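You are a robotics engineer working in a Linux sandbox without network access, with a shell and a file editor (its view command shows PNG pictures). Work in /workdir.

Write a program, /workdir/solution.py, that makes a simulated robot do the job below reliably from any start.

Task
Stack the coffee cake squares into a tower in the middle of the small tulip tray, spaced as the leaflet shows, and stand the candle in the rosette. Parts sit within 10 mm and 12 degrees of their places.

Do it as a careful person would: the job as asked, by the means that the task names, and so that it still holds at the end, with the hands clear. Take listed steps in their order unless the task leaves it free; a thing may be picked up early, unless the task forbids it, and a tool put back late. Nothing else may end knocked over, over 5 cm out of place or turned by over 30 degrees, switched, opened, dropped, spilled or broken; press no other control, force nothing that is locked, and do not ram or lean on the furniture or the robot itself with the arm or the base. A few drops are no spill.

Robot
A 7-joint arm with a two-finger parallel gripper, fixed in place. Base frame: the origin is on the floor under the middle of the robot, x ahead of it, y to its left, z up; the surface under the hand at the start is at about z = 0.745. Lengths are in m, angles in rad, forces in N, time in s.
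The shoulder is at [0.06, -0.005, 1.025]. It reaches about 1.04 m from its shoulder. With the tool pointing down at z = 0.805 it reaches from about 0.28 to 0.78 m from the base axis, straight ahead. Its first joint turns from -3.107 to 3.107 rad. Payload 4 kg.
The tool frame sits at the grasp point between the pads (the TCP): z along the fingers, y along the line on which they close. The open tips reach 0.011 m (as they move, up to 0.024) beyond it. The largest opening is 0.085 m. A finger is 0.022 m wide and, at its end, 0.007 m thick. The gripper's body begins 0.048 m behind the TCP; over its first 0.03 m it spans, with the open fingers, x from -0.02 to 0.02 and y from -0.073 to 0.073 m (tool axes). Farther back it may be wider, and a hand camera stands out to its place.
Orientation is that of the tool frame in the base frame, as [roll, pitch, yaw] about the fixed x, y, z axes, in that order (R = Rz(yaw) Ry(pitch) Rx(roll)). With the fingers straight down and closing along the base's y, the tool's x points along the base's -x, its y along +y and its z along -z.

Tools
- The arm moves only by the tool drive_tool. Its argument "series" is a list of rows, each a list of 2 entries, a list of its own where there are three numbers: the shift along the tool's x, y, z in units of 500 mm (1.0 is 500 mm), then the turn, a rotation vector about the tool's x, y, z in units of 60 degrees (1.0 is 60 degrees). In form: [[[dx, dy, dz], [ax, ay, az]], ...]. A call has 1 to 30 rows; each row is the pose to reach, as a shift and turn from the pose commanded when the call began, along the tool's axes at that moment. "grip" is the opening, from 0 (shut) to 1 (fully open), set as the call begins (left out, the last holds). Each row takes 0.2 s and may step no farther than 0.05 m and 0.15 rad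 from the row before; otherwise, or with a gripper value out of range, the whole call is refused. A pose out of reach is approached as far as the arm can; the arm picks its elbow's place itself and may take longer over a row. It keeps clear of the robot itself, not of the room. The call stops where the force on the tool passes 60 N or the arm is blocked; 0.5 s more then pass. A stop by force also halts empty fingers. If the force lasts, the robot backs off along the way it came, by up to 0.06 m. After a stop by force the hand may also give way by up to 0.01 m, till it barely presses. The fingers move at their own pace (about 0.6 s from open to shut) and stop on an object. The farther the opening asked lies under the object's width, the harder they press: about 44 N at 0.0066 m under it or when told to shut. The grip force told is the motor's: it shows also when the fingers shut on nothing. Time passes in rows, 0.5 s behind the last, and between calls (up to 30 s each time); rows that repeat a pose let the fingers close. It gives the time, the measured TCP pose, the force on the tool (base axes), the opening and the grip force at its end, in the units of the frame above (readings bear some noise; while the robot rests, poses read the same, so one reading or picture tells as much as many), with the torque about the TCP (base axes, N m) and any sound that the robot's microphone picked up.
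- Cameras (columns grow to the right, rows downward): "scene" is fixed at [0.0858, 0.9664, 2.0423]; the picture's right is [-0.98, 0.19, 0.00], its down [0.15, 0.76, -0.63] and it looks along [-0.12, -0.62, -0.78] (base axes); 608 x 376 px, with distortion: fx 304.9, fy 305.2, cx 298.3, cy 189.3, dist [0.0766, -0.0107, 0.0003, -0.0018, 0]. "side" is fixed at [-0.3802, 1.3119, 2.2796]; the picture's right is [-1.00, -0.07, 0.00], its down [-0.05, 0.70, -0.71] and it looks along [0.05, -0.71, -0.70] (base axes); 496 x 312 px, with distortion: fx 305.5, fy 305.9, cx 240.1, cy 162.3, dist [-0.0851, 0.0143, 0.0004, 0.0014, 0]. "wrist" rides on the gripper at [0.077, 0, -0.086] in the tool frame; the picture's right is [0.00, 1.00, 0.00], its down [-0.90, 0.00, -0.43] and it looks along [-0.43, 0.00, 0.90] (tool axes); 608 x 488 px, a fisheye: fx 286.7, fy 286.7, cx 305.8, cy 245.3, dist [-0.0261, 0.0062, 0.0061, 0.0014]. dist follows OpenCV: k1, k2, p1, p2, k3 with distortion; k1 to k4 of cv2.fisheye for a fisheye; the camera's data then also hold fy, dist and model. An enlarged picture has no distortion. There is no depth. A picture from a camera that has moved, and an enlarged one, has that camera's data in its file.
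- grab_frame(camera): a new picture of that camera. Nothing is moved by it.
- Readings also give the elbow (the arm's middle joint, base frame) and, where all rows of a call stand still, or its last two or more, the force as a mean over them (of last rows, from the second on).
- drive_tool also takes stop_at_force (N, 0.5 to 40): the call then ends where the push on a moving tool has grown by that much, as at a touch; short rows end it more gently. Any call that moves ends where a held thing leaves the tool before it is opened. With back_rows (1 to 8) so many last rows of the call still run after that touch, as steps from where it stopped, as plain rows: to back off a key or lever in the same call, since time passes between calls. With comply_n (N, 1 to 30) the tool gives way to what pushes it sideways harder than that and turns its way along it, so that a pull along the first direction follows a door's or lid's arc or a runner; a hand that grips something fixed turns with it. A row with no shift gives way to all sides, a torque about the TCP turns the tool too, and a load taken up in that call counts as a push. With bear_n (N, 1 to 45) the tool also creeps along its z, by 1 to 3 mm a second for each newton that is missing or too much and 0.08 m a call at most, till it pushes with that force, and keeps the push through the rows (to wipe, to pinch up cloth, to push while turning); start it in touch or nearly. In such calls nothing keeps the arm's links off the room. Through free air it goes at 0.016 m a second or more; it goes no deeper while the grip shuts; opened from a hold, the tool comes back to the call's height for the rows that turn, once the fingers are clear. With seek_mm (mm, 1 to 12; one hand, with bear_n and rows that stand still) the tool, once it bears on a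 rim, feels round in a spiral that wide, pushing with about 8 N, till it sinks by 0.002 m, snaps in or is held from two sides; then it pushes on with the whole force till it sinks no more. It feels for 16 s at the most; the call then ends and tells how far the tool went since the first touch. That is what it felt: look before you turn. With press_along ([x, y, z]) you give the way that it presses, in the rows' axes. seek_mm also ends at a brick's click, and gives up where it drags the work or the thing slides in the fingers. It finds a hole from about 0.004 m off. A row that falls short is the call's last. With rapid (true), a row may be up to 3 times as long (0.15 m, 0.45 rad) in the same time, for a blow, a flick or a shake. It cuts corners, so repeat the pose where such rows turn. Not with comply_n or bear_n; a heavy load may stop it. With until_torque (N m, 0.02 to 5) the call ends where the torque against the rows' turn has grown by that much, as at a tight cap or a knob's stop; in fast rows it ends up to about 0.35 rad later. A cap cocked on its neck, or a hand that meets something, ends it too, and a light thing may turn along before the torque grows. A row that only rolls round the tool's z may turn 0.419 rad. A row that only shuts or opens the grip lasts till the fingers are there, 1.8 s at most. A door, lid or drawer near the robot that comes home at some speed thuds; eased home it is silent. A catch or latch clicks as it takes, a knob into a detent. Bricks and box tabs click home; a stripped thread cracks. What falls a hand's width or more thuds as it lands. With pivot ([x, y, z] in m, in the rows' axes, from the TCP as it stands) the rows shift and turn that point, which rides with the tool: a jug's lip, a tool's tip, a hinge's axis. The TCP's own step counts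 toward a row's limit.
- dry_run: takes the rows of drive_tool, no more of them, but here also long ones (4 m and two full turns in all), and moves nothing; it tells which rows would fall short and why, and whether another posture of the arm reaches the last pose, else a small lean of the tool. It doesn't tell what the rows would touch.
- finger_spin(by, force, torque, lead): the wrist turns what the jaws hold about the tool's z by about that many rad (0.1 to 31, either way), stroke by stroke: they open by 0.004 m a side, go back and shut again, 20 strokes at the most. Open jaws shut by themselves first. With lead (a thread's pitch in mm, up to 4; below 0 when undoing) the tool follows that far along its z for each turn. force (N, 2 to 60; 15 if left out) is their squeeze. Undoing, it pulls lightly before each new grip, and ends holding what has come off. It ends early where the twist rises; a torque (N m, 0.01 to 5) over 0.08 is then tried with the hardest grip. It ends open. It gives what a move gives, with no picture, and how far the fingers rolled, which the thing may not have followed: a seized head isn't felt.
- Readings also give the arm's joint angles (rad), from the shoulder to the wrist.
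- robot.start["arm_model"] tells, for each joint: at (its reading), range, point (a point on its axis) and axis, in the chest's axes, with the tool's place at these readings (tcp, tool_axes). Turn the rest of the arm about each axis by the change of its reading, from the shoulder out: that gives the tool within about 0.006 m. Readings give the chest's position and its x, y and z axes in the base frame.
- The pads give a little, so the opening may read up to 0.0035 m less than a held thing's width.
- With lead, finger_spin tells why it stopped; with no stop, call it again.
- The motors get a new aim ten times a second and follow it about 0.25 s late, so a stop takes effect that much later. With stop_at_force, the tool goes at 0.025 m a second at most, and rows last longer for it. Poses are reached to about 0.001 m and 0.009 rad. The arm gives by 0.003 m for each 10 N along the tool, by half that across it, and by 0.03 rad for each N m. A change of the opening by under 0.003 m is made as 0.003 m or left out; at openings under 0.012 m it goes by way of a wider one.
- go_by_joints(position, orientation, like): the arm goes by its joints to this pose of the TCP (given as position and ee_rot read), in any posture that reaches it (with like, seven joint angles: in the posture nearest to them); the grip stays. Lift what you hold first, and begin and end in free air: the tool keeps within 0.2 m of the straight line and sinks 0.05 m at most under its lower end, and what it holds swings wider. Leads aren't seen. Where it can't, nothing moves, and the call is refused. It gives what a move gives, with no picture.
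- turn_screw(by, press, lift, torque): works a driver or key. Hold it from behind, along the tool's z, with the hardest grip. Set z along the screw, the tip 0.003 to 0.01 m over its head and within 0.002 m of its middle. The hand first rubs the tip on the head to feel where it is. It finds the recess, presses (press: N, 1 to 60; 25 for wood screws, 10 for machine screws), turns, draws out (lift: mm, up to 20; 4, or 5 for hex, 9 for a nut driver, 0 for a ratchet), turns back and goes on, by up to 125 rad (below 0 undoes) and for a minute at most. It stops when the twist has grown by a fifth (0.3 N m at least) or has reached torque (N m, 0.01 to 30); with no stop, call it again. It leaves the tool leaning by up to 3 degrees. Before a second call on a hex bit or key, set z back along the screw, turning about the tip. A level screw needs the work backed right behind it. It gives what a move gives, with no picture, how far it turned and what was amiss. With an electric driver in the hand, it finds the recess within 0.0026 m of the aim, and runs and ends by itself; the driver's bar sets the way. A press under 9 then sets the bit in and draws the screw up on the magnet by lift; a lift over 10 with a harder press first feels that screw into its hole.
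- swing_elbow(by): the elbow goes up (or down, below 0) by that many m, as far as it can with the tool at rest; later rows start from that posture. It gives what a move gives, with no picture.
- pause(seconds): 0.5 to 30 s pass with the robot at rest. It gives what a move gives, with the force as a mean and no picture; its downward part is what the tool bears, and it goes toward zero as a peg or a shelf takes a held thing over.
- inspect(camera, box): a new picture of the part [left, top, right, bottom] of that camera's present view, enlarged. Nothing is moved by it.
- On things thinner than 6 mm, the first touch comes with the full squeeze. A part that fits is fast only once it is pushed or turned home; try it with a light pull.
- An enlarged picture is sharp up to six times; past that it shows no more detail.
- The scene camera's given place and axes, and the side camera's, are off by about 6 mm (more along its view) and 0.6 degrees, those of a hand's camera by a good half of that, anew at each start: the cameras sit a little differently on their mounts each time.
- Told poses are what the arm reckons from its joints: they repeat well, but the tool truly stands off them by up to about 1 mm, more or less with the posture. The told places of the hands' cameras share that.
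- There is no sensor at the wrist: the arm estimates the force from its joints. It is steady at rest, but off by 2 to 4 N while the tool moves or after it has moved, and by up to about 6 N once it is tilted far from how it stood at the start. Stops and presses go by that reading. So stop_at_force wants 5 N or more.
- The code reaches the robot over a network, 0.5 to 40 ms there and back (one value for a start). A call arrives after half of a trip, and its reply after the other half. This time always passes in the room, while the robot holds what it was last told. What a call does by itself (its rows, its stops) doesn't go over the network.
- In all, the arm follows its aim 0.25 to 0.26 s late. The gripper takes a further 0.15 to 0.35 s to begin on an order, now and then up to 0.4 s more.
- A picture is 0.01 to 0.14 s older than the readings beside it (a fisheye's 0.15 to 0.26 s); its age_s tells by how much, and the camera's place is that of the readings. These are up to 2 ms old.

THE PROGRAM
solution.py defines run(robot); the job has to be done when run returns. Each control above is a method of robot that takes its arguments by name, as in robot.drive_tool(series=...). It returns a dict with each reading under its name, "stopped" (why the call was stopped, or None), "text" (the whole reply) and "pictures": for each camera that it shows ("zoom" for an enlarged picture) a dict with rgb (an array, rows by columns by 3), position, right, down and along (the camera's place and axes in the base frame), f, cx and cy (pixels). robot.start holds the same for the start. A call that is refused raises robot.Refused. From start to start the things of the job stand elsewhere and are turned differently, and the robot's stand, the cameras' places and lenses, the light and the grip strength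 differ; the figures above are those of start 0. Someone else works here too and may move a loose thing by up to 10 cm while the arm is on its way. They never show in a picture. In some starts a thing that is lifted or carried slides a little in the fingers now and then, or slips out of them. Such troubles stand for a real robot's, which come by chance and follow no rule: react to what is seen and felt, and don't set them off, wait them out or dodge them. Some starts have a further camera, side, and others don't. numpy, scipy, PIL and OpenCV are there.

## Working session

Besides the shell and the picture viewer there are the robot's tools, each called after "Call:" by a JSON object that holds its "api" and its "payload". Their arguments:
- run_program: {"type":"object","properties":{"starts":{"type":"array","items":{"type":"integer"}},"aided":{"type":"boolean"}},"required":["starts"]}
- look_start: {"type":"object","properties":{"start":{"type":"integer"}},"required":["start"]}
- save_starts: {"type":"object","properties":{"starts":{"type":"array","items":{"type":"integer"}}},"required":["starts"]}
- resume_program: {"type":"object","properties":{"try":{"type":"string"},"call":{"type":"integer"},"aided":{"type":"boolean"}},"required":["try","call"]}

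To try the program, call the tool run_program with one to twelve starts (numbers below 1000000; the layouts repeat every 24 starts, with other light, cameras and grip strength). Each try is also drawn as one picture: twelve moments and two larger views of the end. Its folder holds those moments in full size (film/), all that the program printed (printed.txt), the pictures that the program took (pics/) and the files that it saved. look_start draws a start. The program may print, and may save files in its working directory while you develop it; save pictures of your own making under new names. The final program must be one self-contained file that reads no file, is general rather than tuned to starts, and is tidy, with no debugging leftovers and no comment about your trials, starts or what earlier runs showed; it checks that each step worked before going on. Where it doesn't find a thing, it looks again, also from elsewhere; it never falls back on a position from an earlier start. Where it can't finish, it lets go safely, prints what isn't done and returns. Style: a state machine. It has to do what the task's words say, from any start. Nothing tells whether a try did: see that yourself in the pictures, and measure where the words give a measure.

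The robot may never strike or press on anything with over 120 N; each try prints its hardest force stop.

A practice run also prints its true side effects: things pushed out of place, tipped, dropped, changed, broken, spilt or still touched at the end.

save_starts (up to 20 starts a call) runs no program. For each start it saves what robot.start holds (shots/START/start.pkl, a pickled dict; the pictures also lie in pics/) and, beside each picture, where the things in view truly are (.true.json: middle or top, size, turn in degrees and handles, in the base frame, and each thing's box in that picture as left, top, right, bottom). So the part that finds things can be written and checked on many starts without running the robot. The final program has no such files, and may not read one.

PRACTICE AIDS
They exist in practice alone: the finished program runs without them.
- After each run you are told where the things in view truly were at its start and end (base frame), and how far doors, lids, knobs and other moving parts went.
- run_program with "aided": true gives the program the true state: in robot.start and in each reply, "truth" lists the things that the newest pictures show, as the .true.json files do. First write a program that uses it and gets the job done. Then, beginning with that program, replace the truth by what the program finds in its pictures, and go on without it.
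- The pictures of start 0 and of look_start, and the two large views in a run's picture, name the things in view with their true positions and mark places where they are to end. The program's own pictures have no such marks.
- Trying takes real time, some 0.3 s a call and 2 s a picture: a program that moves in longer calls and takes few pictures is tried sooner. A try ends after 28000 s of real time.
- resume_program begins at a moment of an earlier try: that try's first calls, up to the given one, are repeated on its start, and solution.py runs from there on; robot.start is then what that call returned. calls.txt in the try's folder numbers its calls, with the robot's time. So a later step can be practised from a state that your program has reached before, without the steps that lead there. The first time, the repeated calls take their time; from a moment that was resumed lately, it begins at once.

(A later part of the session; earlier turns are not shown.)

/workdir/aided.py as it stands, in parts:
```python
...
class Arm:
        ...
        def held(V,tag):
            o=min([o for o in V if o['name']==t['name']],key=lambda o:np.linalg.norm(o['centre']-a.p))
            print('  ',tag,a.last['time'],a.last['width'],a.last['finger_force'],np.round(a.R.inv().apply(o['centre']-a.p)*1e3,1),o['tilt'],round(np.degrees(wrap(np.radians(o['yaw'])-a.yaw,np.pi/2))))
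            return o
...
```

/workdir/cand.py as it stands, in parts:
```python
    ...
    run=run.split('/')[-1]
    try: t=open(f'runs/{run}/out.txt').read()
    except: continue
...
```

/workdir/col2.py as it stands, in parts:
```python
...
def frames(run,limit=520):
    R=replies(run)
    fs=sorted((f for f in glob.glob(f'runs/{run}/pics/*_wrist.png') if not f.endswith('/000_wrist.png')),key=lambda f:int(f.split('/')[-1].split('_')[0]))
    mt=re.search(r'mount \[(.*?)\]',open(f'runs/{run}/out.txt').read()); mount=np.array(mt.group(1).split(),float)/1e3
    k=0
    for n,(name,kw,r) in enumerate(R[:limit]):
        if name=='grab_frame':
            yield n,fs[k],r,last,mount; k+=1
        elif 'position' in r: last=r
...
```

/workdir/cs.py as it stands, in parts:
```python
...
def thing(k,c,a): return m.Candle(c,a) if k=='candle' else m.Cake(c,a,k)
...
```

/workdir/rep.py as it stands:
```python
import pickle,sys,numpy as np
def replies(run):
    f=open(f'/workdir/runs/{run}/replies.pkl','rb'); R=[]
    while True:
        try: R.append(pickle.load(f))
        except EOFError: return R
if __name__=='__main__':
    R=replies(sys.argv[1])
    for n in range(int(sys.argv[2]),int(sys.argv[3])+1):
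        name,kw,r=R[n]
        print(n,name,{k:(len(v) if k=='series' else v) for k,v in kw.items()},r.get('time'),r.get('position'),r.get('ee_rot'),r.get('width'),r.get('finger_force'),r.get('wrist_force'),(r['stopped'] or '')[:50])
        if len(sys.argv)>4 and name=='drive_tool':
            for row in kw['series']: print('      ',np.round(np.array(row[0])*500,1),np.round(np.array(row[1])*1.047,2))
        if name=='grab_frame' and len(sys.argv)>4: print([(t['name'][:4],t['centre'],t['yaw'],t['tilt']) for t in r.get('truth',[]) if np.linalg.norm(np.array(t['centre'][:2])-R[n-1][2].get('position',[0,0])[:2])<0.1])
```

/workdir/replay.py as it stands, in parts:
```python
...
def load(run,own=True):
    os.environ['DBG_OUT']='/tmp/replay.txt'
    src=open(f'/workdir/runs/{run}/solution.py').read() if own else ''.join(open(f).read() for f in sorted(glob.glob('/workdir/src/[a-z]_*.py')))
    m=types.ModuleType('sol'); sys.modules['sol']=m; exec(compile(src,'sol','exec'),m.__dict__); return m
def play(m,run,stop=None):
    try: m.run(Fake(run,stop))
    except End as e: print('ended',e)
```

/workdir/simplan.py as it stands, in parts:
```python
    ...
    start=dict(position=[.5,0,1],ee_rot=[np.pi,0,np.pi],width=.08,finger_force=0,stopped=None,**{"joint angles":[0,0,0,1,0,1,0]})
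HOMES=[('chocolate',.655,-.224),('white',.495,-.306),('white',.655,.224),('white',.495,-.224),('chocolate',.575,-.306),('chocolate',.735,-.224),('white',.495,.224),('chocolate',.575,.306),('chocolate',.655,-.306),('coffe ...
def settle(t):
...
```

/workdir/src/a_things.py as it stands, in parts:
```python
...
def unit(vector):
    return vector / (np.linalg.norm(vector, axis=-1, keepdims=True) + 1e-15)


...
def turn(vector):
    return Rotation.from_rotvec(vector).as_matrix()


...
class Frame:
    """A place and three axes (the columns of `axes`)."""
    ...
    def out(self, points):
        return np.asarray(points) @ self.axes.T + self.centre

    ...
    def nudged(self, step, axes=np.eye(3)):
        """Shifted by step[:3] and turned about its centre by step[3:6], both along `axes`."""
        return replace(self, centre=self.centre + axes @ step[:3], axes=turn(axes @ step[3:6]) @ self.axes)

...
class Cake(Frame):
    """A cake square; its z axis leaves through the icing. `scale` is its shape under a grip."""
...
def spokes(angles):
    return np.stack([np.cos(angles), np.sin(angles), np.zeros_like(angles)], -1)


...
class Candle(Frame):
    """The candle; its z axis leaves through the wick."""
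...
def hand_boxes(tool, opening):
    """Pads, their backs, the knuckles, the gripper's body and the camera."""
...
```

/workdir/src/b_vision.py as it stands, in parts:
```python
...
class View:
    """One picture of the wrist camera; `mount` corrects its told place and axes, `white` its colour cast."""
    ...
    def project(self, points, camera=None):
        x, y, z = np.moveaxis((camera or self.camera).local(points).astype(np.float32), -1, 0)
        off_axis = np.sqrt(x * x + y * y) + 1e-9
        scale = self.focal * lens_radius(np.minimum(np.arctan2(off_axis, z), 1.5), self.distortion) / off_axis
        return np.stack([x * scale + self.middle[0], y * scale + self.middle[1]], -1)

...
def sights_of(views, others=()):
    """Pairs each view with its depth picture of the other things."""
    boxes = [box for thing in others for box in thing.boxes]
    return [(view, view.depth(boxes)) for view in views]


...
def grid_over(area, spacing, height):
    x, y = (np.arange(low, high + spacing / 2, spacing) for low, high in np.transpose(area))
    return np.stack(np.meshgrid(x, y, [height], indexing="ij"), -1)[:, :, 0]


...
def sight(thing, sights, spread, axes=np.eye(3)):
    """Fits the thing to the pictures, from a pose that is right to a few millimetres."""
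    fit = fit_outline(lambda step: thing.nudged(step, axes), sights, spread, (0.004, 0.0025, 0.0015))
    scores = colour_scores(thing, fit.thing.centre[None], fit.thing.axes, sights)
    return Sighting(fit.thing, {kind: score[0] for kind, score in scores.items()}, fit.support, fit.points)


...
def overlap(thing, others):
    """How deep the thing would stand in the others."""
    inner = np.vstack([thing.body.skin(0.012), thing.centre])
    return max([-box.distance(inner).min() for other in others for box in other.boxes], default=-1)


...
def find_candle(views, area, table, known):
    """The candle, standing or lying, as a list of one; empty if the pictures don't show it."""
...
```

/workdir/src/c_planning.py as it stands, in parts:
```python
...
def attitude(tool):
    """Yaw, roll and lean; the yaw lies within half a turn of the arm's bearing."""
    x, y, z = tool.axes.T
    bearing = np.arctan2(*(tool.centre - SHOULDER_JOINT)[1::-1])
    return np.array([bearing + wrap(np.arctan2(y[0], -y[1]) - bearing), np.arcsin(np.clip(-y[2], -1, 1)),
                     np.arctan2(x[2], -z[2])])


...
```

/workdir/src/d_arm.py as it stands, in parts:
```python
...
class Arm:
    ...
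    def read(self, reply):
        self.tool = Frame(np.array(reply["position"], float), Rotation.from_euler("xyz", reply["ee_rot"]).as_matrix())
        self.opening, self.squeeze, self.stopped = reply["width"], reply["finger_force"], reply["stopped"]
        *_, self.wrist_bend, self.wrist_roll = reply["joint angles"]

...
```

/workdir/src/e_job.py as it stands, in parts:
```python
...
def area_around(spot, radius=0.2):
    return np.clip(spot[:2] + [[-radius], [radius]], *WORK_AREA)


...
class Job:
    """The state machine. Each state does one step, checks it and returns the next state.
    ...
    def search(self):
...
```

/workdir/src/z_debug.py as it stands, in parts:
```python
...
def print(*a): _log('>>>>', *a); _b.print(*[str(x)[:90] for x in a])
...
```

```bash
cd /workdir && cat replay.py; python rep.py 040_start114 452 455 v | cut -c1-900; python - <<'E'
import json,glob,os
import pickle
from rep import replies
R=replies('040_start114')
t=[x for x in R[454][2]['truth'] if x['name'][:4] in('rose','birt')]
print(t)
print(R[455][2]['text'])
fs=sorted(glob.glob('runs/040_start114/pics/*.json'))
for f in fs[-18:]:
    d=json.load(open(f)); print(f, d.get('position'))
print(R[454][2]['pictures']['wrist']['position'])
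E
```

```text
"""replay.py RUN [own]: runs the run's (or the current) program on the recorded replies."""
import sys,os,glob,cv2,numpy as np,types
from rep import replies
class End(BaseException): pass
class Fake:
    class Refused(Exception): pass
    def __init__(s,run,stop=None):
        s.R=replies(run); s.n=0; s.start=s.R[0][2]; s.stop=stop
        s.files=iter(sorted(f for f in glob.glob(f'/workdir/runs/{run}/pics/*_wrist.png') if not f.endswith('/000_wrist.png')))
    def __getattr__(s,name):
        def f(**kw):
            s.n+=1
            if s.n>=len(s.R) or s.R[s.n][0]!=name or (s.stop and s.n>s.stop): raise End(s.n,name)
            r=dict(s.R[s.n][2])
            if name=='grab_frame':
                s.file=next(s.files); r['pictures']={'wrist':dict(r['pictures']['wrist'],rgb=cv2.imread(s.file)[:,:,::-1].copy())}
            return r
        return f
def load(run,own=True):
    os.environ['DBG_OUT']='/tmp/replay.txt'
    src=open(f'/workdir/runs/{run}/solution.py').read() if own else ''.join(open(f).read() for f in sorted(glob.glob('/workdir/src/[a-z]_*.py')))
    m=types.ModuleType('sol'); sys.modules['sol']=m; exec(compile(src,'sol','exec'),m.__dict__); return m
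def play(m,run,stop=None):
    try: m.run(Fake(run,stop))
    except End as e: print('ended',e)
452 grab_frame {'camera': 'wrist'} None None None None None None 
[('smal', [0.58, 0.04, 0.761], -90.0, 0), ('choc', [0.579, 0.04, 0.767], -90.0, 0), ('whit', [0.579, -0.026, 0.767], 180.0, 0), ('whit', [0.58, 0.106, 0.767], -90.0, 0), ('whit', [0.646, 0.038, 0.767], 0.0, 0), ('choc', [0.514, -0.023, 0.767], -89.0, 0), ('choc', [0.516, 0.105, 0.767], 0.0, 0), ('whit', [0.514, 0.039, 0.767], 0.0, 0), ('choc', [0.643, 0.103, 0.767], -90.0, 0), ('choc', [0.643, -0.024, 0.767], -90.0, 0), ('coff', [0.547, 0.008, 0.803], -90.0, 0), ('coff', [0.612, 0.07, 0.803], 0.0, 0), ('coff', [0.547, 0.074, 0.803], 91.0, 0), ('coff', [0.611, 0.008, 0.803], -90.0, 0), ('rose', [0.579, 0.04, 0.846], -89.0, 0), ('birt', [0.58, 0.039, 0.966], 164.0, 1)]
453 drive_tool {'series': 4, 'stop_at_force': 7.0} 600.3 [0.5835, 0.0401, 0.9433] [-3.14, 0.288, 0.237] 0.0099 22.1 [-1.6, -0.2, -0.2] 
       [-0.3  0.1 -1.8] [0. 0. 0.]
       [ 6.6  0.1 21.7] [0. 0. 0.]
       [13.6  0.1 45.2] [0. 0. 0.]
       [13.6  0.1 45.2] [0. 0. 0.]
454 grab_frame {'camera': 'wrist'} None None None None None None 
[('smal', [0.58, 0.04, 0.761], -90.0, 0), ('choc', [0.579, 0.04, 0.767], -90.0, 0), ('whit', [0.579, -0.026, 0.767], 180.0, 0), ('whit', [0.58, 0.106, 0.767], -90.0, 0), ('whit', [0.646, 0.038, 0.767], 0.0, 0), ('choc', [0.514, -0.023, 0.767], -89.0, 0), ('choc', [0.516, 0.105, 0.767], 0.0, 0), ('whit', [0.514, 0.039, 0.767], 0.0, 0), ('choc', [0.643, 0.103, 0.767], -90.0, 0), ('choc', [0.643, -0.024, 0.767], -90.0, 0), ('coff', [0.547, 0.008, 0.803], -90.0, 0), ('coff', [0.612, 0.07, 0.803], 0.0, 0), ('coff', [0.547, 0.074, 0.803], 91.0, 0), ('coff', [0.611, 0.008, 0.803], -90.0, 0), ('rose', [0.579, 0.04, 0.846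], -89.0, 0), ('birt', [0.58, 0.039, 0.919], 164.0, 1)]
455 drive_tool {'series': 3, 'stop_at_force': 7.0} 602.1 [0.585, 0.0408, 0.9319] [-3.136, 0.291, 0.232] 0.0099 21.6 [-1.9, 0.4, -1.1] stopped in row 3: the force on the tool changed by
       [ 1.1 -0.3 -0.5] [ 0. -0.  0.]
       [ 6.2 -0.3 16.8] [ 0. -0.  0.]
       [ 6.2 -0.3 16.8] [ 0. -0.  0.]
[{'name': 'rosette cake square', 'centre': [0.579, 0.04, 0.846], 'size': [0.048, 0.048, 0.05], 'yaw': -89.0, 'tilt': 0, 'foot_top_z': [0.821, 0.871]}, {'name': 'birthday candle', 'centre': [0.58, 0.039, 0.919], 'size': [0.014, 0.014, 0.079], 'yaw': 164.0, 'tilt': 1, 'foot_top_z': [0.879, 0.959]}]
time: 602.1
position: [0.585, 0.0408, 0.9319]
ee_rot: [-3.136, 0.291, 0.232]
wrist_force: [-1.9, 0.4, -1.1]
moment: [0.05, -0.22, -0.05]
width: 0.0099
finger_force: 21.6
joint angles: [-0.07, 0.869, -0.403, 0.986, 0.297, 1.63, -0.038]
elbow: [0.3782, -0.028, 1.2979]
joints allow a turn about the tool's z of: [3.491, -3.491]
chest position: [0.0002, 0.0, 1.0248]
chest axes: [[1.0, 0.0, 0.0], [0.0, 1.0, 0.0], [0.0, 0.0, 1.0]]
stopped in row 3: the force on the tool changed by as much as was asked; the commanded pose now lies on the row's line, as far along as the tool got
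runs/040_start114/pics/477_wrist.json [0.646, 0.1177, 1.0598]
runs/040_start114/pics/479_wrist.json [0.5062, 0.1109, 1.0188]
runs/040_start114/pics/484_wrist.json [0.686, -0.178, 0.9512]
runs/040_start114/pics/486_wrist.json [0.6836, -0.1764, 0.9304]
runs/040_start114/pics/489_wrist.json [0.6834, -0.177, 0.8809]
runs/040_start114/pics/498_wrist.json [0.6788, 0.0627, 1.0506]
runs/040_start114/pics/500_wrist.json [0.6794, 0.0628, 1.0035]
runs/040_start114/pics/504_wrist.json [0.5107, 0.1112, 1.0571]
runs/040_start114/pics/506_wrist.json [0.6502, 0.1198, 1.0595]
runs/040_start114/pics/508_wrist.json [0.6623, -0.0265, 1.0551]
runs/040_start114/pics/510_wrist.json [0.5229, -0.0412, 1.0595]
runs/040_start114/pics/512_wrist.json [0.6783, 0.0088, 1.049]
runs/040_start114/pics/514_wrist.json [0.6772, 0.0094, 1.0027]
runs/040_start114/pics/521_wrist.json [0.6763, 0.0103, 1.0566]
runs/040_start114/pics/524_wrist.json [0.5184, -0.0427, 1.0888]
runs/040_start114/pics/526_wrist.json [0.6574, -0.0279, 1.0889]
runs/040_start114/pics/529_wrist.json [0.6464, 0.1178, 1.0891]
runs/040_start114/pics/531_wrist.json [0.5063, 0.1112, 1.0892]
[0.6794 0.0628 1.0035]
```

```bash
cd /workdir && python - <<'E'
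import cv2,numpy as np
ims=[]
for f in ('498','500'):
    im=cv2.imread(f'runs/040_start114/pics/{f}_wrist.png')
    ims.append(cv2.resize(im[170:450,200:410],None,fx=3.5,fy=3.5,interpolation=cv2.INTER_CUBIC))
cv2.imwrite('v/c114.png',np.hstack(ims))
E
```

```text
(no output)
```

View /workdir/v/c114.png

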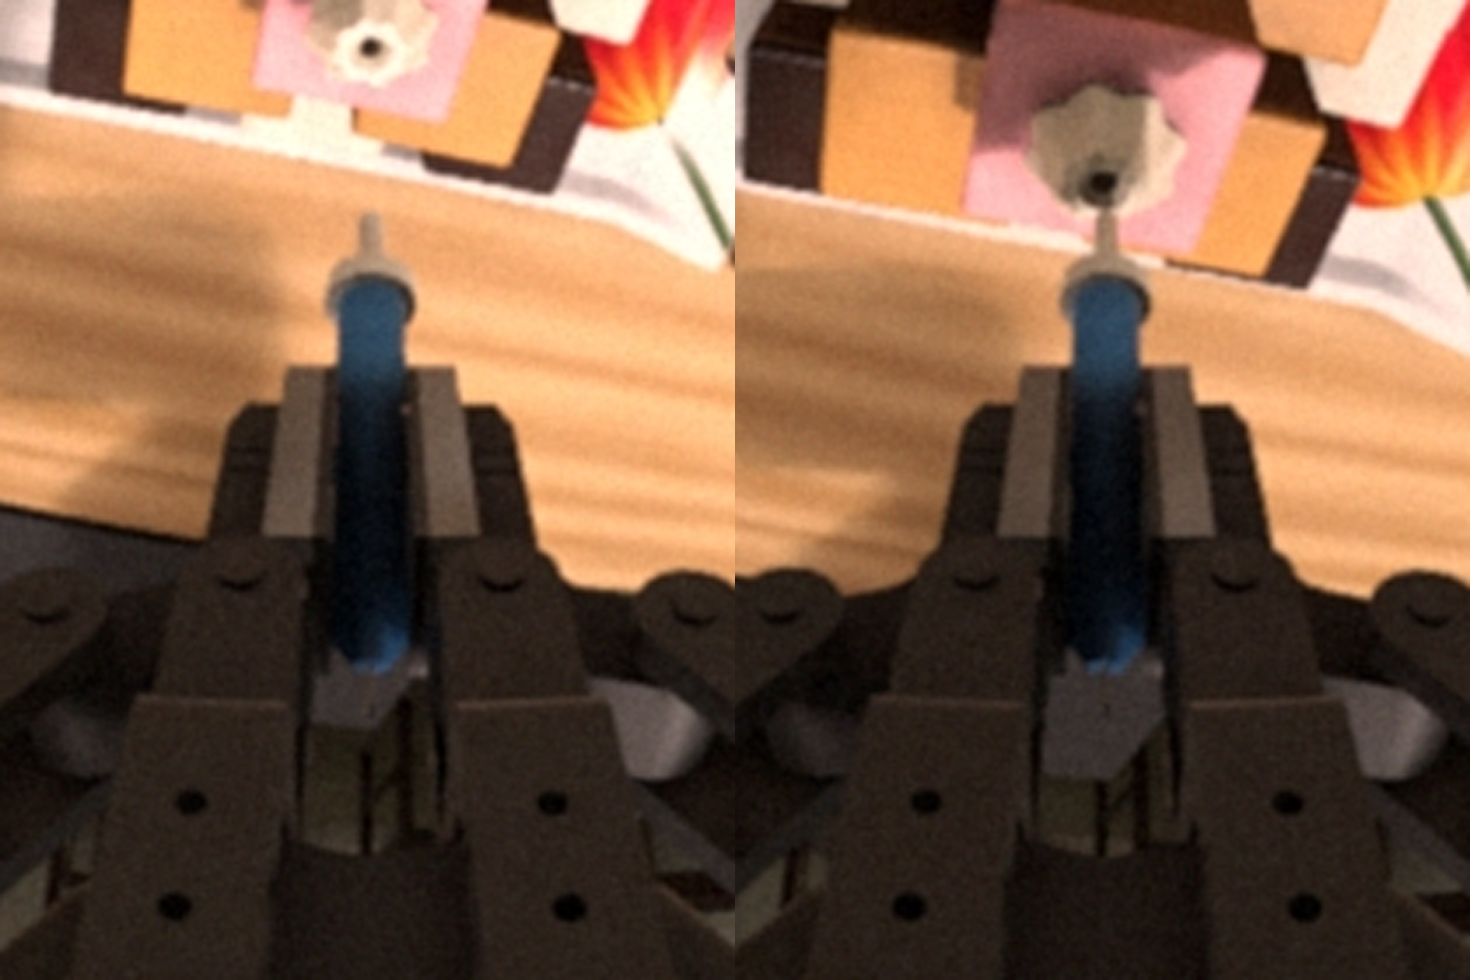

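```bash
cd /workdir && nproc && cat > hole_dump.py <<'E'
"""hole_dump.py RUN: replay own program, dump what is known at each candle lowering."""
import sys,pickle,numpy as np
from replay import *
run=sys.argv[1]; m=load(run); S=[]
g=m.Job.find_again
def f(s,t,v):
    r=g(s,t,v)
    if s.arm.held and s.arm.held.kind=='candle' and t.kind=='rosette':
        R=m._R.r
        S.append(dict(n=m._R.n,file=R.file,pic=R.R[R.n][2]['pictures']['wrist'],truth=m._R.truth,mount=s.arm.mount,white=s.arm.white,tool=(s.arm.tool.centre,s.arm.tool.axes),opening=s.arm.opening,
          cargo=(s.arm.cargo.centre,s.arm.cargo.axes),before=(t.centre,t.axes),after=(r.centre,r.axes),tray=(s.tray.centre,s.tray.axes)))
        pickle.dump(S,open(f'v/{run}.hole','wb'))
    return r
m.Job.find_again=f
play(m,run); print(run,len(S))
E
ls -d runs/03[2-9]* runs/040* runs/027* runs/026* | xargs -n1 basename | while read r; do [ -f runs/$r/replies.pkl ] && grep -q '^MOVE 14 14' runs/$r/out.txt && echo $r; done > v/holeruns.txt; wc -l v/holeruns.txt
OMP_NUM_THREADS=1 OPENBLAS_NUM_THREADS=1 timeout 570 xargs -a v/holeruns.txt -P $(nproc) -n1 python hole_dump.py 2>&1 | grep -v '^\(Done\|approach\|carry\|lower\|check\|grip\|search\|Not\)' | tail -60
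```

```text
2
43 v/holeruns.txt
  File "/workdir/hole_dump.py", line 10, in f
    S.append(dict(n=m._R.n,file=R.file,pic=R.R[R.n][2]['pictures']['wrist'],truth=m._R.truth,mount=s.arm.mount,white=s.arm.white,tool=(s.arm.tool.centre,s.arm.tool.axes),opening=s.arm.opening,
                                                                                                                     ^^^^^^^^^^^
AttributeError: 'Arm' object has no attribute 'white'
Traceback (most recent call last):
  File "/workdir/hole_dump.py", line 15, in <module>
    play(m,run); print(run,len(S))
    ~~~~^^^^^^^
  File "/workdir/replay.py", line 24, in play
    try: m.run(Fake(run,stop))
         ~~~~~^^^^^^^^^^^^^^^^
  File "sol", line 1575, in run
  File "sol", line 1507, in run
  File "sol", line 1179, in run
  File "sol", line 1545, in f
  File "sol", line 1442, in lower
  File "/workdir/hole_dump.py", line 10, in f
    S.append(dict(n=m._R.n,file=R.file,pic=R.R[R.n][2]['pictures']['wrist'],truth=m._R.truth,mount=s.arm.mount,white=s.arm.white,tool=(s.arm.tool.centre,s.arm.tool.axes),opening=s.arm.opening,
                                                                                                                     ^^^^^^^^^^^
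AttributeError: 'Arm' object has no attribute 'white'
032_start1026 2
032_start1011 2
032_start1041 2
032_start20 2
033_start2000 4
033_start2003 2
ended (127, 'drive_tool')
033_start2200 0
033_start2100 2
034_start112 4
034_start22 2
034_start23 2
035_start21 2
035_start3000 2
035_start3002 2
ended (89, 'drive_tool')
036_start3100 0
ended (87, 'drive_tool')
037_start3100 0
ended (93, 'drive_tool')
037_start3101 0
036_start3101 0
ended (87, 'drive_tool')
038_start3100 0
038_start3003 2
038_start3101 0
039_start2101 7
039_start2102 2
039_start2103 6
039_start2104 2
ended (90, 'drive_tool')
039_start3101 0
039_start3001 2
040_start113 2
040_start114 4
040_start115 2
040_start116 4
040_start2101 2
ended (94, 'drive_tool')
040_start2103 0
```

```bash
cd /workdir && cat > hole_ev.py <<'E'
import glob,pickle,sys,types,os,cv2,numpy as np
np.set_printoptions(precision=1,suppress=True,linewidth=200)
m=types.ModuleType('sol'); sys.modules['sol']=m; exec(''.join(open(f).read() for f in sorted(glob.glob('src/[a-y]_*.py'))),m.__dict__)
def cases():
    for f in sorted(glob.glob('v/*.hole')):
        for s in pickle.load(open(f,'rb')):
            tool=m.Frame(*s['tool']); pic=dict(s['pic'],rgb=cv2.imread(s['file'])[:,:,::-1].copy())
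            v=m.View(pic,m.hand_boxes(tool,s['opening'])[:-2],s['mount'],s['white'])
            T={t['name'][:4]:t for t in s['truth']}
            if 'rose' in T and 'birt' in T: yield f[2:-5],s,tool,v,T
def hole(v,mid):
    spots=m.grid_over(mid[:2]+[[-0.006],[0.006]],0.00025,mid[2]).reshape(-1,3)
    ring=m.spokes(np.linspace(0,2*np.pi,12,endpoint=False))
    grey=np.log(cv2.GaussianBlur(v.rgb.mean(2),(0,0),0.7)+10)
    def at(r):
        p=v.project(spots[:,None]+r*ring).astype(np.float32); return cv2.remap(grey,p[...,0],p[...,1],cv2.INTER_LINEAR)
    sc=np.sort(at(0.0045),1)[:,:9].mean(1)-(at(0.0008).mean(1)+at(0.0018).mean(1))/2
    return spots[sc.argmax()],sc.max()
if __name__=='__main__':
    rows=[];tiles=[]
    for run,s,tool,v,T in cases():
        a=m.Cake(*s['after'],'rosette'); c=m.Candle(*s['cargo']); tr=np.array(T['rose']['centre']); tc=np.array(T['birt']['centre'])
        w=m.unit((v.camera.centre-tr)*[1,1,0]); A=np.array([w,np.cross(m.UP,w)])
        h,sc=hole(v,np.r_[a.centre[:2],s['tray'][0][2]+0.004+0.108+0.014])
        e=lambda p,t=tr:A@(p-t)*1e3
        ce=e(c.out(m.UP*-0.012),tc)
        rows.append(np.r_[m.attitude(tool)[2],tool.centre[2],e(a.out(m.UP*.07)),e(a.out(m.UP*.018)),e(h),ce,sc])
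        print('%-15s %d lean %.2f z %.3f'%(run,s['n'],*rows[-1][:2]),'x70',rows[-1][2:4],'x18',rows[-1][4:6],'hole',rows[-1][6:8],'candle',ce,'sc %.2f'%sc,T['birt']['tilt'])
        p=v.project(h); im=cv2.getRectSubPix(v.rgb.astype(np.uint8),(40,40),tuple(map(float,p))); im=cv2.resize(im,None,fx=4,fy=4,interpolation=cv2.INTER_CUBIC); cv2.circle(im,(80,80),2,(0,255,0),-1); tiles.append(im[:,:,::-1])
    R=np.array(rows)
    for name,k in (('normal low',(R[:,0]>-.6)&(R[:,1]<.96)),('normal high',(R[:,0]>-.6)&(R[:,1]>=.96)),('slant',R[:,0]<=-.6)):
        X=R[k]; print(name,len(X))
        for n,j in (('x70',2),('x18',4),('hole',6),('candle',8)): print('  ',n,'mean',X[:,j:j+2].mean(0),'sd',X[:,j:j+2].std(0),' rel mean',(X[:,j:j+2]-X[:,8:10]).mean(0),'sd',(X[:,j:j+2]-X[:,8:10]).std(0))
    tiles+=[0*tiles[0]]*(-len(tiles)%10); cv2.imwrite('v/holes.png',np.vstack([np.hstack(tiles[i:i+10]) for i in range(0,len(tiles),10)]))
E
python hole_ev.py
```

```text
032_start1011   826 lean -0.29 z 0.988 x70 [ 0.9 -0.4] x18 [ 0.7 -0.4] hole [ 1.6 -0.3] candle [-0.4 -0.1] sc 1.17 1
032_start1011   828 lean -0.28 z 0.941 x70 [ 1.6 -0.1] x18 [ 1.1 -0.3] hole [1.4 0.2] candle [-0.7  0.2] sc 1.10 1
032_start1026   473 lean -0.30 z 0.989 x70 [1.7 0.4] x18 [1.4 0.4] hole [1.8 0.5] candle [0.4 0.2] sc 1.12 0
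032_start1026   475 lean -0.28 z 0.941 x70 [2.  0.7] x18 [1.5 0.6] hole [1.6 0.8] candle [1.1 0.1] sc 1.31 1
032_start1041   535 lean -0.43 z 0.988 x70 [1.8 0.4] x18 [1.7 0.5] hole [2.  0.3] candle [ 0.4 -0.4] sc 1.22 1
032_start1041   538 lean -0.44 z 0.939 x70 [2.3 0.3] x18 [1.7 0.5] hole [2.4 0.6] candle [0.1 0.1] sc 1.07 1
032_start20     458 lean -0.40 z 0.988 x70 [ 1.7 -0.8] x18 [ 1.4 -0.6] hole [ 1.9 -0.3] candle [1.1 0.3] sc 0.96 2
032_start20     460 lean -0.43 z 0.939 x70 [ 2.5 -0.4] x18 [ 1.9 -0.3] hole [ 3.1 -0.4] candle [0.9 0.4] sc 0.99 1
033_start2000   532 lean -0.39 z 0.992 x70 [ 1.7 -0.8] x18 [ 1.6 -0.5] hole [ 1.5 -0.7] candle [-0.1 -0.1] sc 1.22 1
033_start2000   534 lean -0.37 z 0.943 x70 [ 2.4 -0.8] x18 [ 1.9 -0.6] hole [ 1.3 -0.9] candle [ 0.7 -0.8] sc 1.09 1
033_start2000   547 lean -0.35 z 0.989 x70 [ 0.6 -0.4] x18 [ 0.3 -0.5] hole [ 0.2 -0.6] candle [ 2.2 -0.4] sc 1.15 3
033_start2000   550 lean -0.38 z 0.941 x70 [ 1.7 -0.3] x18 [ 1.1 -0.5] hole [ 1.4 -0.5] candle [ 2.1 -0.2] sc 1.01 1
033_start2003   481 lean -0.39 z 0.989 x70 [1.1 0.2] x18 [1.2 0.2] hole [ 1.6 -0. ] candle [1.6 0.2] sc 1.42 1
033_start2003   483 lean -0.41 z 0.940 x70 [ 1.8 -0.1] x18 [1.8 0. ] hole [ 2.4 -0. ] candle [ 1.6 -0.4] sc 1.33 1
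033_start2100   500 lean -0.58 z 0.986 x70 [ 0.4 -0.8] x18 [ 0.4 -0.7] hole [ 1.3 -0.5] candle [-0.1 -0.7] sc 0.87 1
033_start2100   502 lean -0.59 z 0.938 x70 [ 0.2 -0.9] x18 [ 0.6 -0.6] hole [ 2.3 -0.1] candle [0.1 0.2] sc 0.69 0
034_start112    473 lean -0.41 z 0.989 x70 [2.4 0. ] x18 [ 2.2 -0. ] hole [2.5 0.3] candle [ 1.2 -0.2] sc 1.61 1
034_start112    476 lean -0.41 z 0.941 x70 [3.2 0.1] x18 [2.6 0.1] hole [2.9 0.1] candle [ 2.8 -0. ] sc 1.29 1
034_start112    479 lean -0.43 z 0.989 x70 [3.7 0.8] x18 [3.  0.8] hole [3.3 0.7] candle [4.  0.3] sc 1.44 1
034_start112    481 lean -0.43 z 0.940 x70 [3.9 0.3] x18 [3.1 0.3] hole [3.5 0. ] candle [2.8 0.5] sc 1.16 1
034_start22     441 lean -0.41 z 0.988 x70 [ 1.8 -0.5] x18 [ 1.6 -0.3] hole [ 2.5 -0.4] candle [ 0.8 -0.4] sc 0.96 2
034_start22     444 lean -0.39 z 0.939 x70 [ 2.5 -0.3] x18 [ 1.8 -0.2] hole [ 2.3 -0.2] candle [1.  0.1] sc 1.04 1
034_start23     457 lean -0.30 z 0.988 x70 [1.1 0.6] x18 [1.2 0.6] hole [2.  0.4] candle [ 0.8 -0.1] sc 1.07 1
034_start23     459 lean -0.31 z 0.943 x70 [3.  0.9] x18 [2.5 1. ] hole [2.8 0.9] candle [ 0.8 -0.4] sc 1.10 0
035_start21     448 lean -0.30 z 0.989 x70 [2.1 0.1] x18 [2.  0.1] hole [2.4 0.2] candle [2.  0.5] sc 1.16 1
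035_start21     450 lean -0.30 z 0.940 x70 [2.6 0.2] x18 [2.2 0.2] hole [2.3 0.4] candle [3.  0.3] sc 1.31 1
035_start3000   771 lean -0.38 z 0.990 x70 [ 1.7 -0.3] x18 [ 1.4 -0.2] hole [ 1.5 -0. ] candle [ 2.3 -0.1] sc 0.95 2
035_start3000   773 lean -0.40 z 0.941 x70 [ 3.  -0.3] x18 [ 2.2 -0.2] hole [ 1.9 -0.2] candle [2.1 0.2] sc 1.09 0
035_start3002   715 lean -0.39 z 0.988 x70 [1.6 1.9] x18 [1.4 1.9] hole [2.4 1.5] candle [1.5 0.8] sc 0.93 1
035_start3002   717 lean -0.42 z 0.939 x70 [2.3 1.6] x18 [2.  1.5] hole [3.  1.3] candle [1.6 0.3] sc 1.05 1
038_start3003   674 lean -0.30 z 0.989 x70 [ 1.3 -0.4] x18 [ 1.  -0.4] hole [ 1.4 -0.6] candle [ 0.4 -0.6] sc 1.12 1
038_start3003   676 lean -0.31 z 0.940 x70 [ 2.  -0.4] x18 [ 1.4 -0.5] hole [ 1.9 -0.5] candle [ 1.5 -0.9] sc 1.39 1
039_start2101   476 lean -0.92 z 0.984 x70 [1.9 1.7] x18 [1.7 1.8] hole [2.9 1.1] candle [-0.8  1. ] sc 0.67 3
039_start2101   478 lean -0.93 z 0.935 x70 [2.8 1. ] x18 [2.1 1.2] hole [3.4 0.5] candle [-1.3  1.2] sc 0.28 3
039_start2101   516 lean -0.94 z 0.981 x70 [-0.5  0.7] x18 [-0.3  1.1] hole [3.9 1.2] candle [-1.2  0.4] sc 0.68 2
039_start2101   541 lean -0.97 z 0.980 x70 [1.5 1.5] x18 [1.1 1.5] hole [4.2 1.4] candle [-0.7  0.2] sc 0.65 1
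039_start2101   543 lean -0.96 z 0.933 x70 [3.4 1. ] x18 [2.5 1. ] hole [7.3 0.8] candle [-0.5  0.5] sc 0.48 2
039_start2101   585 lean -0.97 z 0.981 x70 [-0.8  0.8] x18 [-0.7  1.3] hole [3.7 1.3] candle [-1.   0.5] sc 0.70 1
039_start2101   587 lean -0.96 z 0.934 x70 [ 0.4 -0.1] x18 [0.7 0.5] hole [ 2.  -3.5] candle [-0.5  1. ] sc 0.32 2
039_start2102   601 lean -1.30 z 0.977 x70 [2.3 0.9] x18 [1.7 0.7] hole [5.1 6.7] candle [-1.9 -0.2] sc 0.16 0
039_start2102   603 lean -1.29 z 0.930 x70 [3.  0.3] x18 [2.4 0.3] hole [5.1 7.2] candle [ 0.2 -0.1] sc 0.07 1
039_start2103   486 lean -0.81 z 0.984 x70 [3.1 0.7] x18 [2.9 0.7] hole [4.  0.3] candle [0.2 0.5] sc 1.06 0
039_start2103   488 lean -0.79 z 0.937 x70 [4.2 0.6] x18 [3.6 0.5] hole [5.7 0.1] candle [1.  0.8] sc 0.63 1
039_start2103   502 lean -0.76 z 0.986 x70 [3.5 0.8] x18 [3.1 0.7] hole [4.2 0.8] candle [0.8 0.8] sc 1.36 4
039_start2103   504 lean -0.79 z 0.936 x70 [3.8 0.8] x18 [3.  0.5] hole [4.3 0.6] candle [0.6 0.7] sc 0.55 2
039_start2103   518 lean -0.80 z 0.985 x70 [1.7 1.6] x18 [2.  1.1] hole [4.3 0.4] candle [0.1 0.4] sc 1.10 0
039_start2103   520 lean -0.79 z 0.937 x70 [1.4 1.9] x18 [2.  0.9] hole [3.6 0.7] candle [0.4 0.2] sc 0.41 1
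039_start2104   517 lean -0.70 z 1.000 x70 [-1.4  0.1] x18 [-0.9  0. ] hole [1.6 0. ] candle [ 0.4 -0.3] sc 1.30 3
039_start2104   519 lean -0.69 z 0.953 x70 [-0.7  0.2] x18 [0.  0.1] hole [2.1 0.2] candle [1.  0.3] sc 0.98 4
039_start3001   802 lean -0.41 z 0.987 x70 [2.1 0.4] x18 [2.1 0.3] hole [3.2 0.1] candle [1. 0.] sc 1.08 0
039_start3001   805 lean -0.44 z 0.938 x70 [2.9 0.8] x18 [2.8 0.4] hole [3.8 0.1] candle [ 2.1 -0.3] sc 1.23 2
040_start113    457 lean -0.29 z 0.990 x70 [ 0.9 -0.7] x18 [ 0.6 -0.7] hole [ 0.8 -0.7] candle [ 1.7 -0.1] sc 1.08 1
040_start113    460 lean -0.31 z 0.940 x70 [ 2.3 -1. ] x18 [ 1.6 -1.1] hole [ 0.8 -1. ] candle [2.4 0.1] sc 1.09 0
040_start114    452 lean -0.29 z 0.991 x70 [ 1.3 -1.4] x18 [ 1.3 -1.5] hole [ 2.1 -1.7] candle [ 0.3 -0.4] sc 0.89 1
040_start114    454 lean -0.29 z 0.943 x70 [ 2.9 -1.3] x18 [ 2.5 -1.3] hole [ 2.3 -0.7] candle [ 0.6 -0.5] sc 0.99 1
040_start114    465 lean -0.30 z 0.990 x70 [ 1.4 -0.8] x18 [ 1.2 -1.2] hole [ 2.1 -1.3] candle [ 1.3 -0.8] sc 0.89 0
040_start114    467 lean -0.28 z 0.942 x70 [1.7 0.3] x18 [ 1.1 -0.5] hole [ 1. -1.] candle [ 2.  -0.3] sc 0.99 1
040_start115    443 lean -0.40 z 0.990 x70 [ 1.  -0.5] x18 [ 0.9 -0.3] hole [ 1.3 -0.5] candle [2.1 0.5] sc 0.85 1
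040_start115    445 lean -0.41 z 0.940 x70 [ 2.  -0.2] x18 [ 1.6 -0.1] hole [ 2.1 -0.5] candle [2.  0.6] sc 0.99 1
040_start116    467 lean -0.40 z 0.990 x70 [2.1 0.7] x18 [1.9 0.9] hole [2.7 0.9] candle [1.7 0.7] sc 1.49 1
040_start116    469 lean -0.40 z 0.941 x70 [3.2 0.3] x18 [2.6 0.6] hole [2.6 0.6] candle [1.4 0.9] sc 1.18 1
040_start116    484 lean -0.37 z 0.989 x70 [2.  0.3] x18 [1.7 0.4] hole [2.4 0.3] candle [3.6 0.4] sc 1.19 3
040_start116    486 lean -0.36 z 0.940 x70 [3.1 0.5] x18 [2.6 0.4] hole [3.2 0.1] candle [3.4 0.5] sc 1.12 3
040_start2101   492 lean -1.30 z 0.984 x70 [-0.1 -0.1] x18 [-0.1 -0.1] hole [5.2 1.4] candle [1.8 0.1] sc 0.50 3
040_start2101   495 lean -1.28 z 0.935 x70 [-0.1 -0.1] x18 [-0.1 -0.1] hole [-5.  -2.7] candle [2.4 0.8] sc 0.15 2
normal low 23
   x70 mean [ 2.4 -0. ] sd [0.7 0.7]  rel mean [ 0.9 -0. ] sd [0.9 0.7]
   x18 mean [ 1.9 -0. ] sd [0.6 0.6]  rel mean [ 0.4 -0. ] sd [0.9 0.6]
   hole mean [ 2.3 -0. ] sd [0.8 0.6]  rel mean [ 0.7 -0.1] sd [1.1 0.6]
   candle mean [1.5 0. ] sd [1.  0.4]  rel mean [0. 0.] sd [0. 0.]
normal high 23
   x70 mean [ 1.6 -0.1] sd [0.7 0.7]  rel mean [ 0.3 -0.1] sd [1.  0.6]
   x18 mean [ 1.4 -0.1] sd [0.6 0.7]  rel mean [ 0.1 -0. ] sd [1.  0.5]
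   hole mean [ 1.9 -0.1] sd [0.7 0.7]  rel mean [ 0.6 -0.1] sd [1.1 0.5]
   candle mean [ 1.3 -0. ] sd [1.1 0.4]  rel mean [0. 0.] sd [0. 0.]
slant 19
   x70 mean [1.5 0.7] sd [1.7 0.6]  rel mean [1.5 0.3] sd [2.1 0.7]
   x18 mean [1.4 0.7] sd [1.4 0.5]  rel mean [1.4 0.2] sd [1.8 0.6]
   hole mean [3.6 1. ] sd [2.4 2.4]  rel mean [3.5 0.5] sd [3.  2.7]
   candle mean [0.1 0.5] sd [1.1 0.4]  rel mean [0. 0.] sd [0. 0.]
```

View /workdir/v/holes.png

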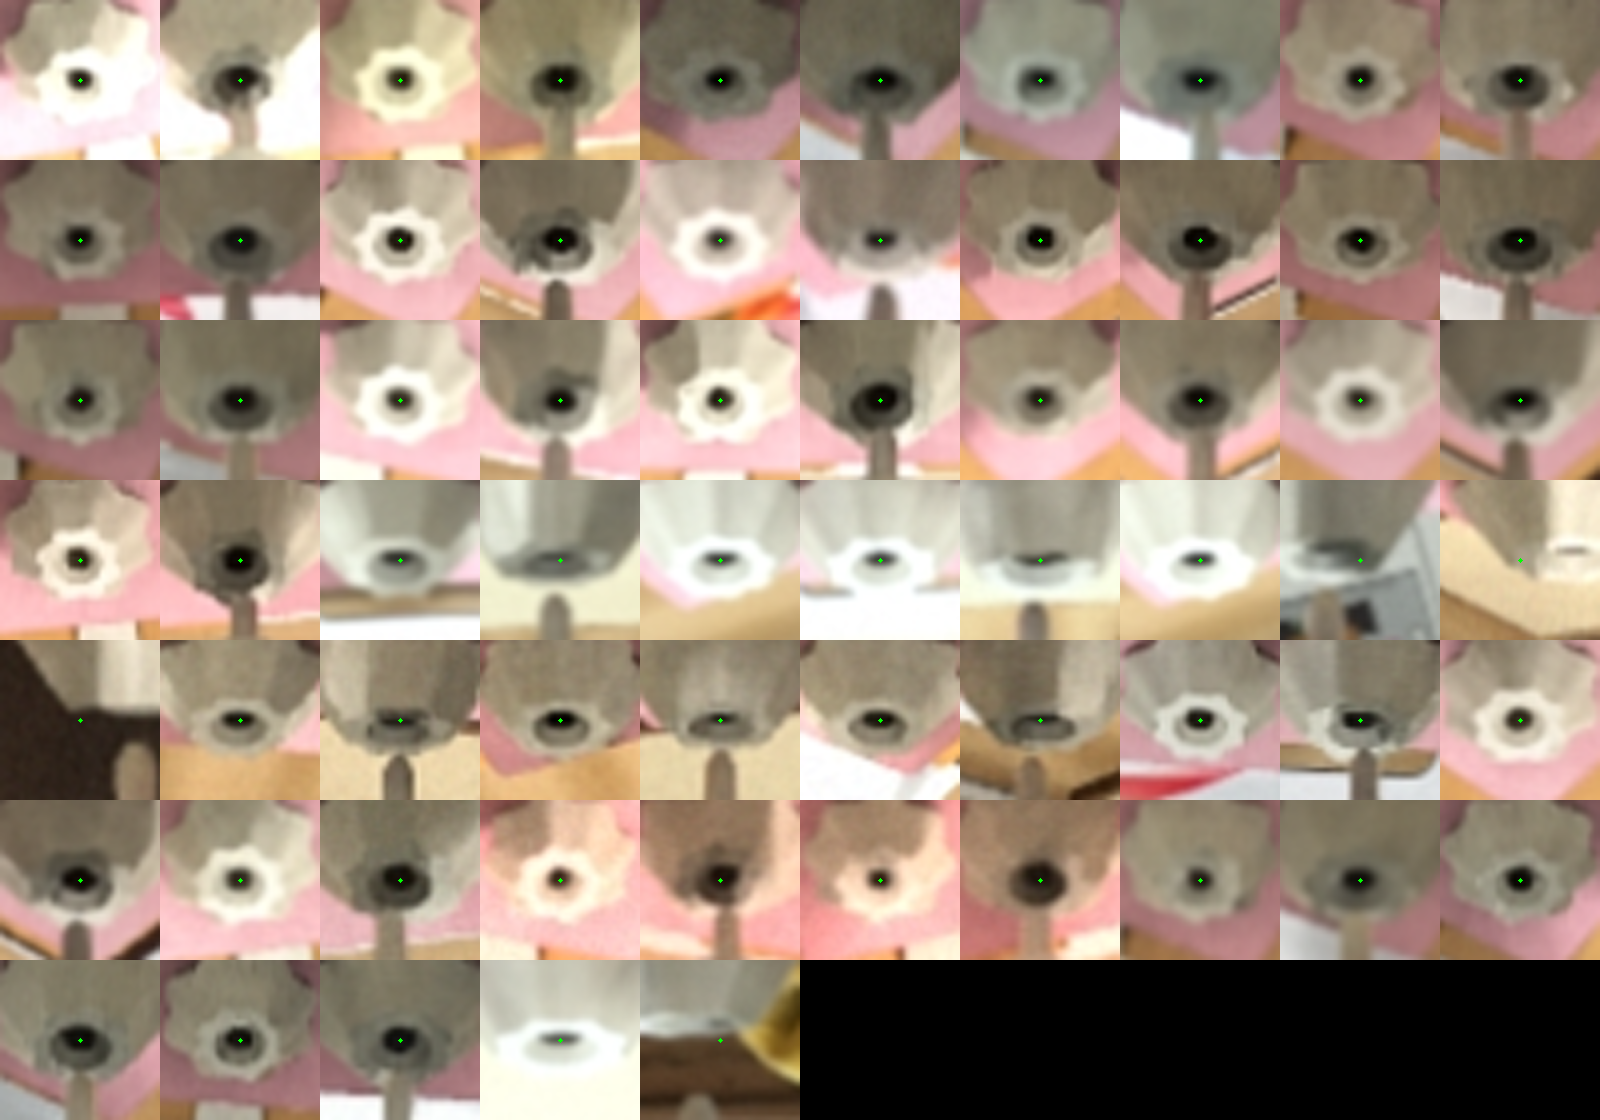

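```bash
cd /workdir && cat > vw.py <<'E'
import glob,sys,types,re,cv2,numpy as np
from rep import replies
np.set_printoptions(precision=1,suppress=True,linewidth=200)
m=types.ModuleType('sol'); sys.modules['sol']=m; exec(''.join(open(f).read() for f in sorted(glob.glob('src/[a-y]_*.py'))),m.__dict__)
from scipy.spatial.transform import Rotation
K=dict(choc='chocolate', whit='white', coff='coffee', rose='rosette')
def views(run,a,b):
    R=replies(run); files=iter(sorted(f for f in glob.glob(f'runs/{run}/pics/*_wrist.png') if not f.endswith('/000_wrist.png')))
    line=next(l for l in open(f'runs/{run}/out.txt') if 'mount' in l)
    mount=np.array(re.search(r'mount \[(.*?)\]',line)[1].split(),float)/1e3; white=np.array(re.search(r'white \[(.*?)\]',line)[1].split(),np.float32)/100
    V=[];T={}
    for n,(name,kw,r) in enumerate(R):
        if r.get('position'): tool=m.Frame(np.array(r['position']),Rotation.from_euler('xyz',r['ee_rot']).as_matrix()); op=r['width']
        if name=='grab_frame':
            f=next(files)
            if a<=n<=b:
                V.append(m.View(dict(r['pictures']['wrist'],rgb=cv2.imread(f)[:,:,::-1].copy()),m.hand_boxes(tool,op)[:-2],mount,white))
                for t in r.get('truth') or []: T[(t['name'],tuple(np.round(t['centre'],2)))]=t
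    T=list(T.values())
    cakes=[m.Cake(np.array(t['centre'])-m.UP*0.007*(t['name'][:4]=='rose'),m.turn(m.UP*np.radians(t['yaw'])),K[t['name'][:4]]) for t in T if t['name'][:4] in K]
    return V,cakes,[t for t in T if t['name'][:4]=='birt']
E
cat > t15.py <<'E'
from vw import *
V,cakes,c=views('040_start2103',479,487); print(len(V),len(cakes),c)
area=m.area_around(np.array([.546,-.086]))
f=m.find_candle(V,area,.7454,cakes)[0]; print(f.centre*1e3,np.degrees(f.tilt),m.overlap(f,cakes))
S=m.sights_of(V,cakes)
for dz in np.arange(-16,33,4)/1e3:
    s=m.sight(f.nudged(np.array([0,0,dz,0,0,0]),f.axes),S,m.ANY_TILT); print(dz,s.thing.centre*1e3,'%.2f %.2f %d'%(s.colour,s.support,s.points))
E
python t15.py; cat cand.py | head -50
```

```text
3 14 [{'name': 'birthday candle', 'centre': [0.537, -0.085, 0.896], 'size': [0.014, 0.014, 0.079], 'yaw': 83.0, 'tilt': 6, 'foot_top_z': [0.856, 0.937]}]
[ 717.5 -290.8  872. ] 39.962625374203306 -0.1671764827380427
-0.016 [ 721.5 -303.9  860.8] 0.91 0.70 54
-0.012 [ 720.7 -301.3  863.5] 0.91 0.69 54
-0.008 [ 719.8 -298.4  865.7] 0.91 0.67 54
-0.004 [ 719.  -295.8  868.3] 0.91 0.58 54
0.0 [ 718.2 -293.   871. ] 0.91 0.64 53
0.004 [ 717.2 -290.   872.7] 0.91 0.56 54
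0.008 [ 715.3 -287.5  876.7] 0.91 0.37 54
0.012 [ 715.1 -285.8  880. ] 0.91 0.49 54
0.016 [ 714.5 -283.2  883. ] 0.81 0.48 54
0.02 [ 714.  -280.3  885.6] 0.81 0.45 54
0.024 [ 713.2 -277.4  888.3] 0.81 0.48 54
0.028 [ 712.2 -274.6  890.5] 0.81 0.44 54
0.032 [ 711.4 -273.2  896.5] 0.61 0.50 54
import sys,re,glob,numpy as np
from rep import replies
for run in sys.argv[1:]:
    run=run.split('/')[-1]
    try: t=open(f'runs/{run}/out.txt').read()
    except: continue
    R=replies(run)
    for x in re.finditer(r'held candl[^\n]*err (\[.*?\])[^\n]*\n[^\n]*\n\s*seen roset[^\n]*err (\[.*?\])[^\n]*\n\[(\d+) \d+s\] release(?:\n[^\n]*){4}',t):
        n=int(x.group(3))
        g=max(i for i in range(n+1) if R[i][0]=='grab_frame'); T=R[g][2]['truth']
        zc=[q['centre'][2] for q in T if q['name'].startswith('birt')]; p0=R[g-1][2] if 'position' in R[g-1][2] else None
        print(run,x.group(1),x.group(2),'true z at end',zc and round(zc[0]+R[n][2]['position'][2]-p0['position'][2],4),'F',p0['wrist_force'],R[n][2]['wrist_force'],R[n+3][2]['wrist_force'], x.group(0).split('\n')[-1][-80:])
```

```bash
cd /workdir && sed -i "s|if not f.endswith('/000_wrist.png')))|if not f.endswith('/000_wrist.png')),key=lambda f:int(f.split('/')[-1].split('_')[0])))|; s|iter(sorted(f for f|iter(sorted((f for f|" vw.py replay.py && sed -i 's/479,487/479,489/' t15.py && python t15.py
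```

```text
4 14 [{'name': 'birthday candle', 'centre': [0.537, -0.085, 0.896], 'size': [0.014, 0.014, 0.079], 'yaw': 83.0, 'tilt': 6, 'foot_top_z': [0.856, 0.937]}]
[539.4 -86.5 886.2] 4.570656307514905 0.0063386426732693285
-0.016 [539.9 -85.  874.6] 0.00 0.68 31
-0.012 [539.7 -84.9 877. ] 0.53 0.80 30
-0.008 [539.4 -85.1 879.2] 0.53 0.79 33
-0.004 [538.5 -85.  886.8] 0.00 0.85 34
0.0 [538.1 -85.1 890.4] 0.53 0.86 35
0.004 [537.8 -85.1 893.3] 0.00 0.82 38
0.008 [537.4 -85.1 896.3] 0.28 0.89 38
0.012 [537.1 -85.1 899.1] 0.00 0.88 40
0.016 [536.8 -85.1 903.2] 0.00 0.88 52
0.02 [538.3 -87.7 907.8] 0.51 0.56 83
0.024 [537.9 -87.3 908.6] 0.60 0.57 88
0.028 [537.6 -87.3 910.7] 0.61 0.59 84
0.032 [537.5 -87.2 912.3] 0.47 0.50 82
```

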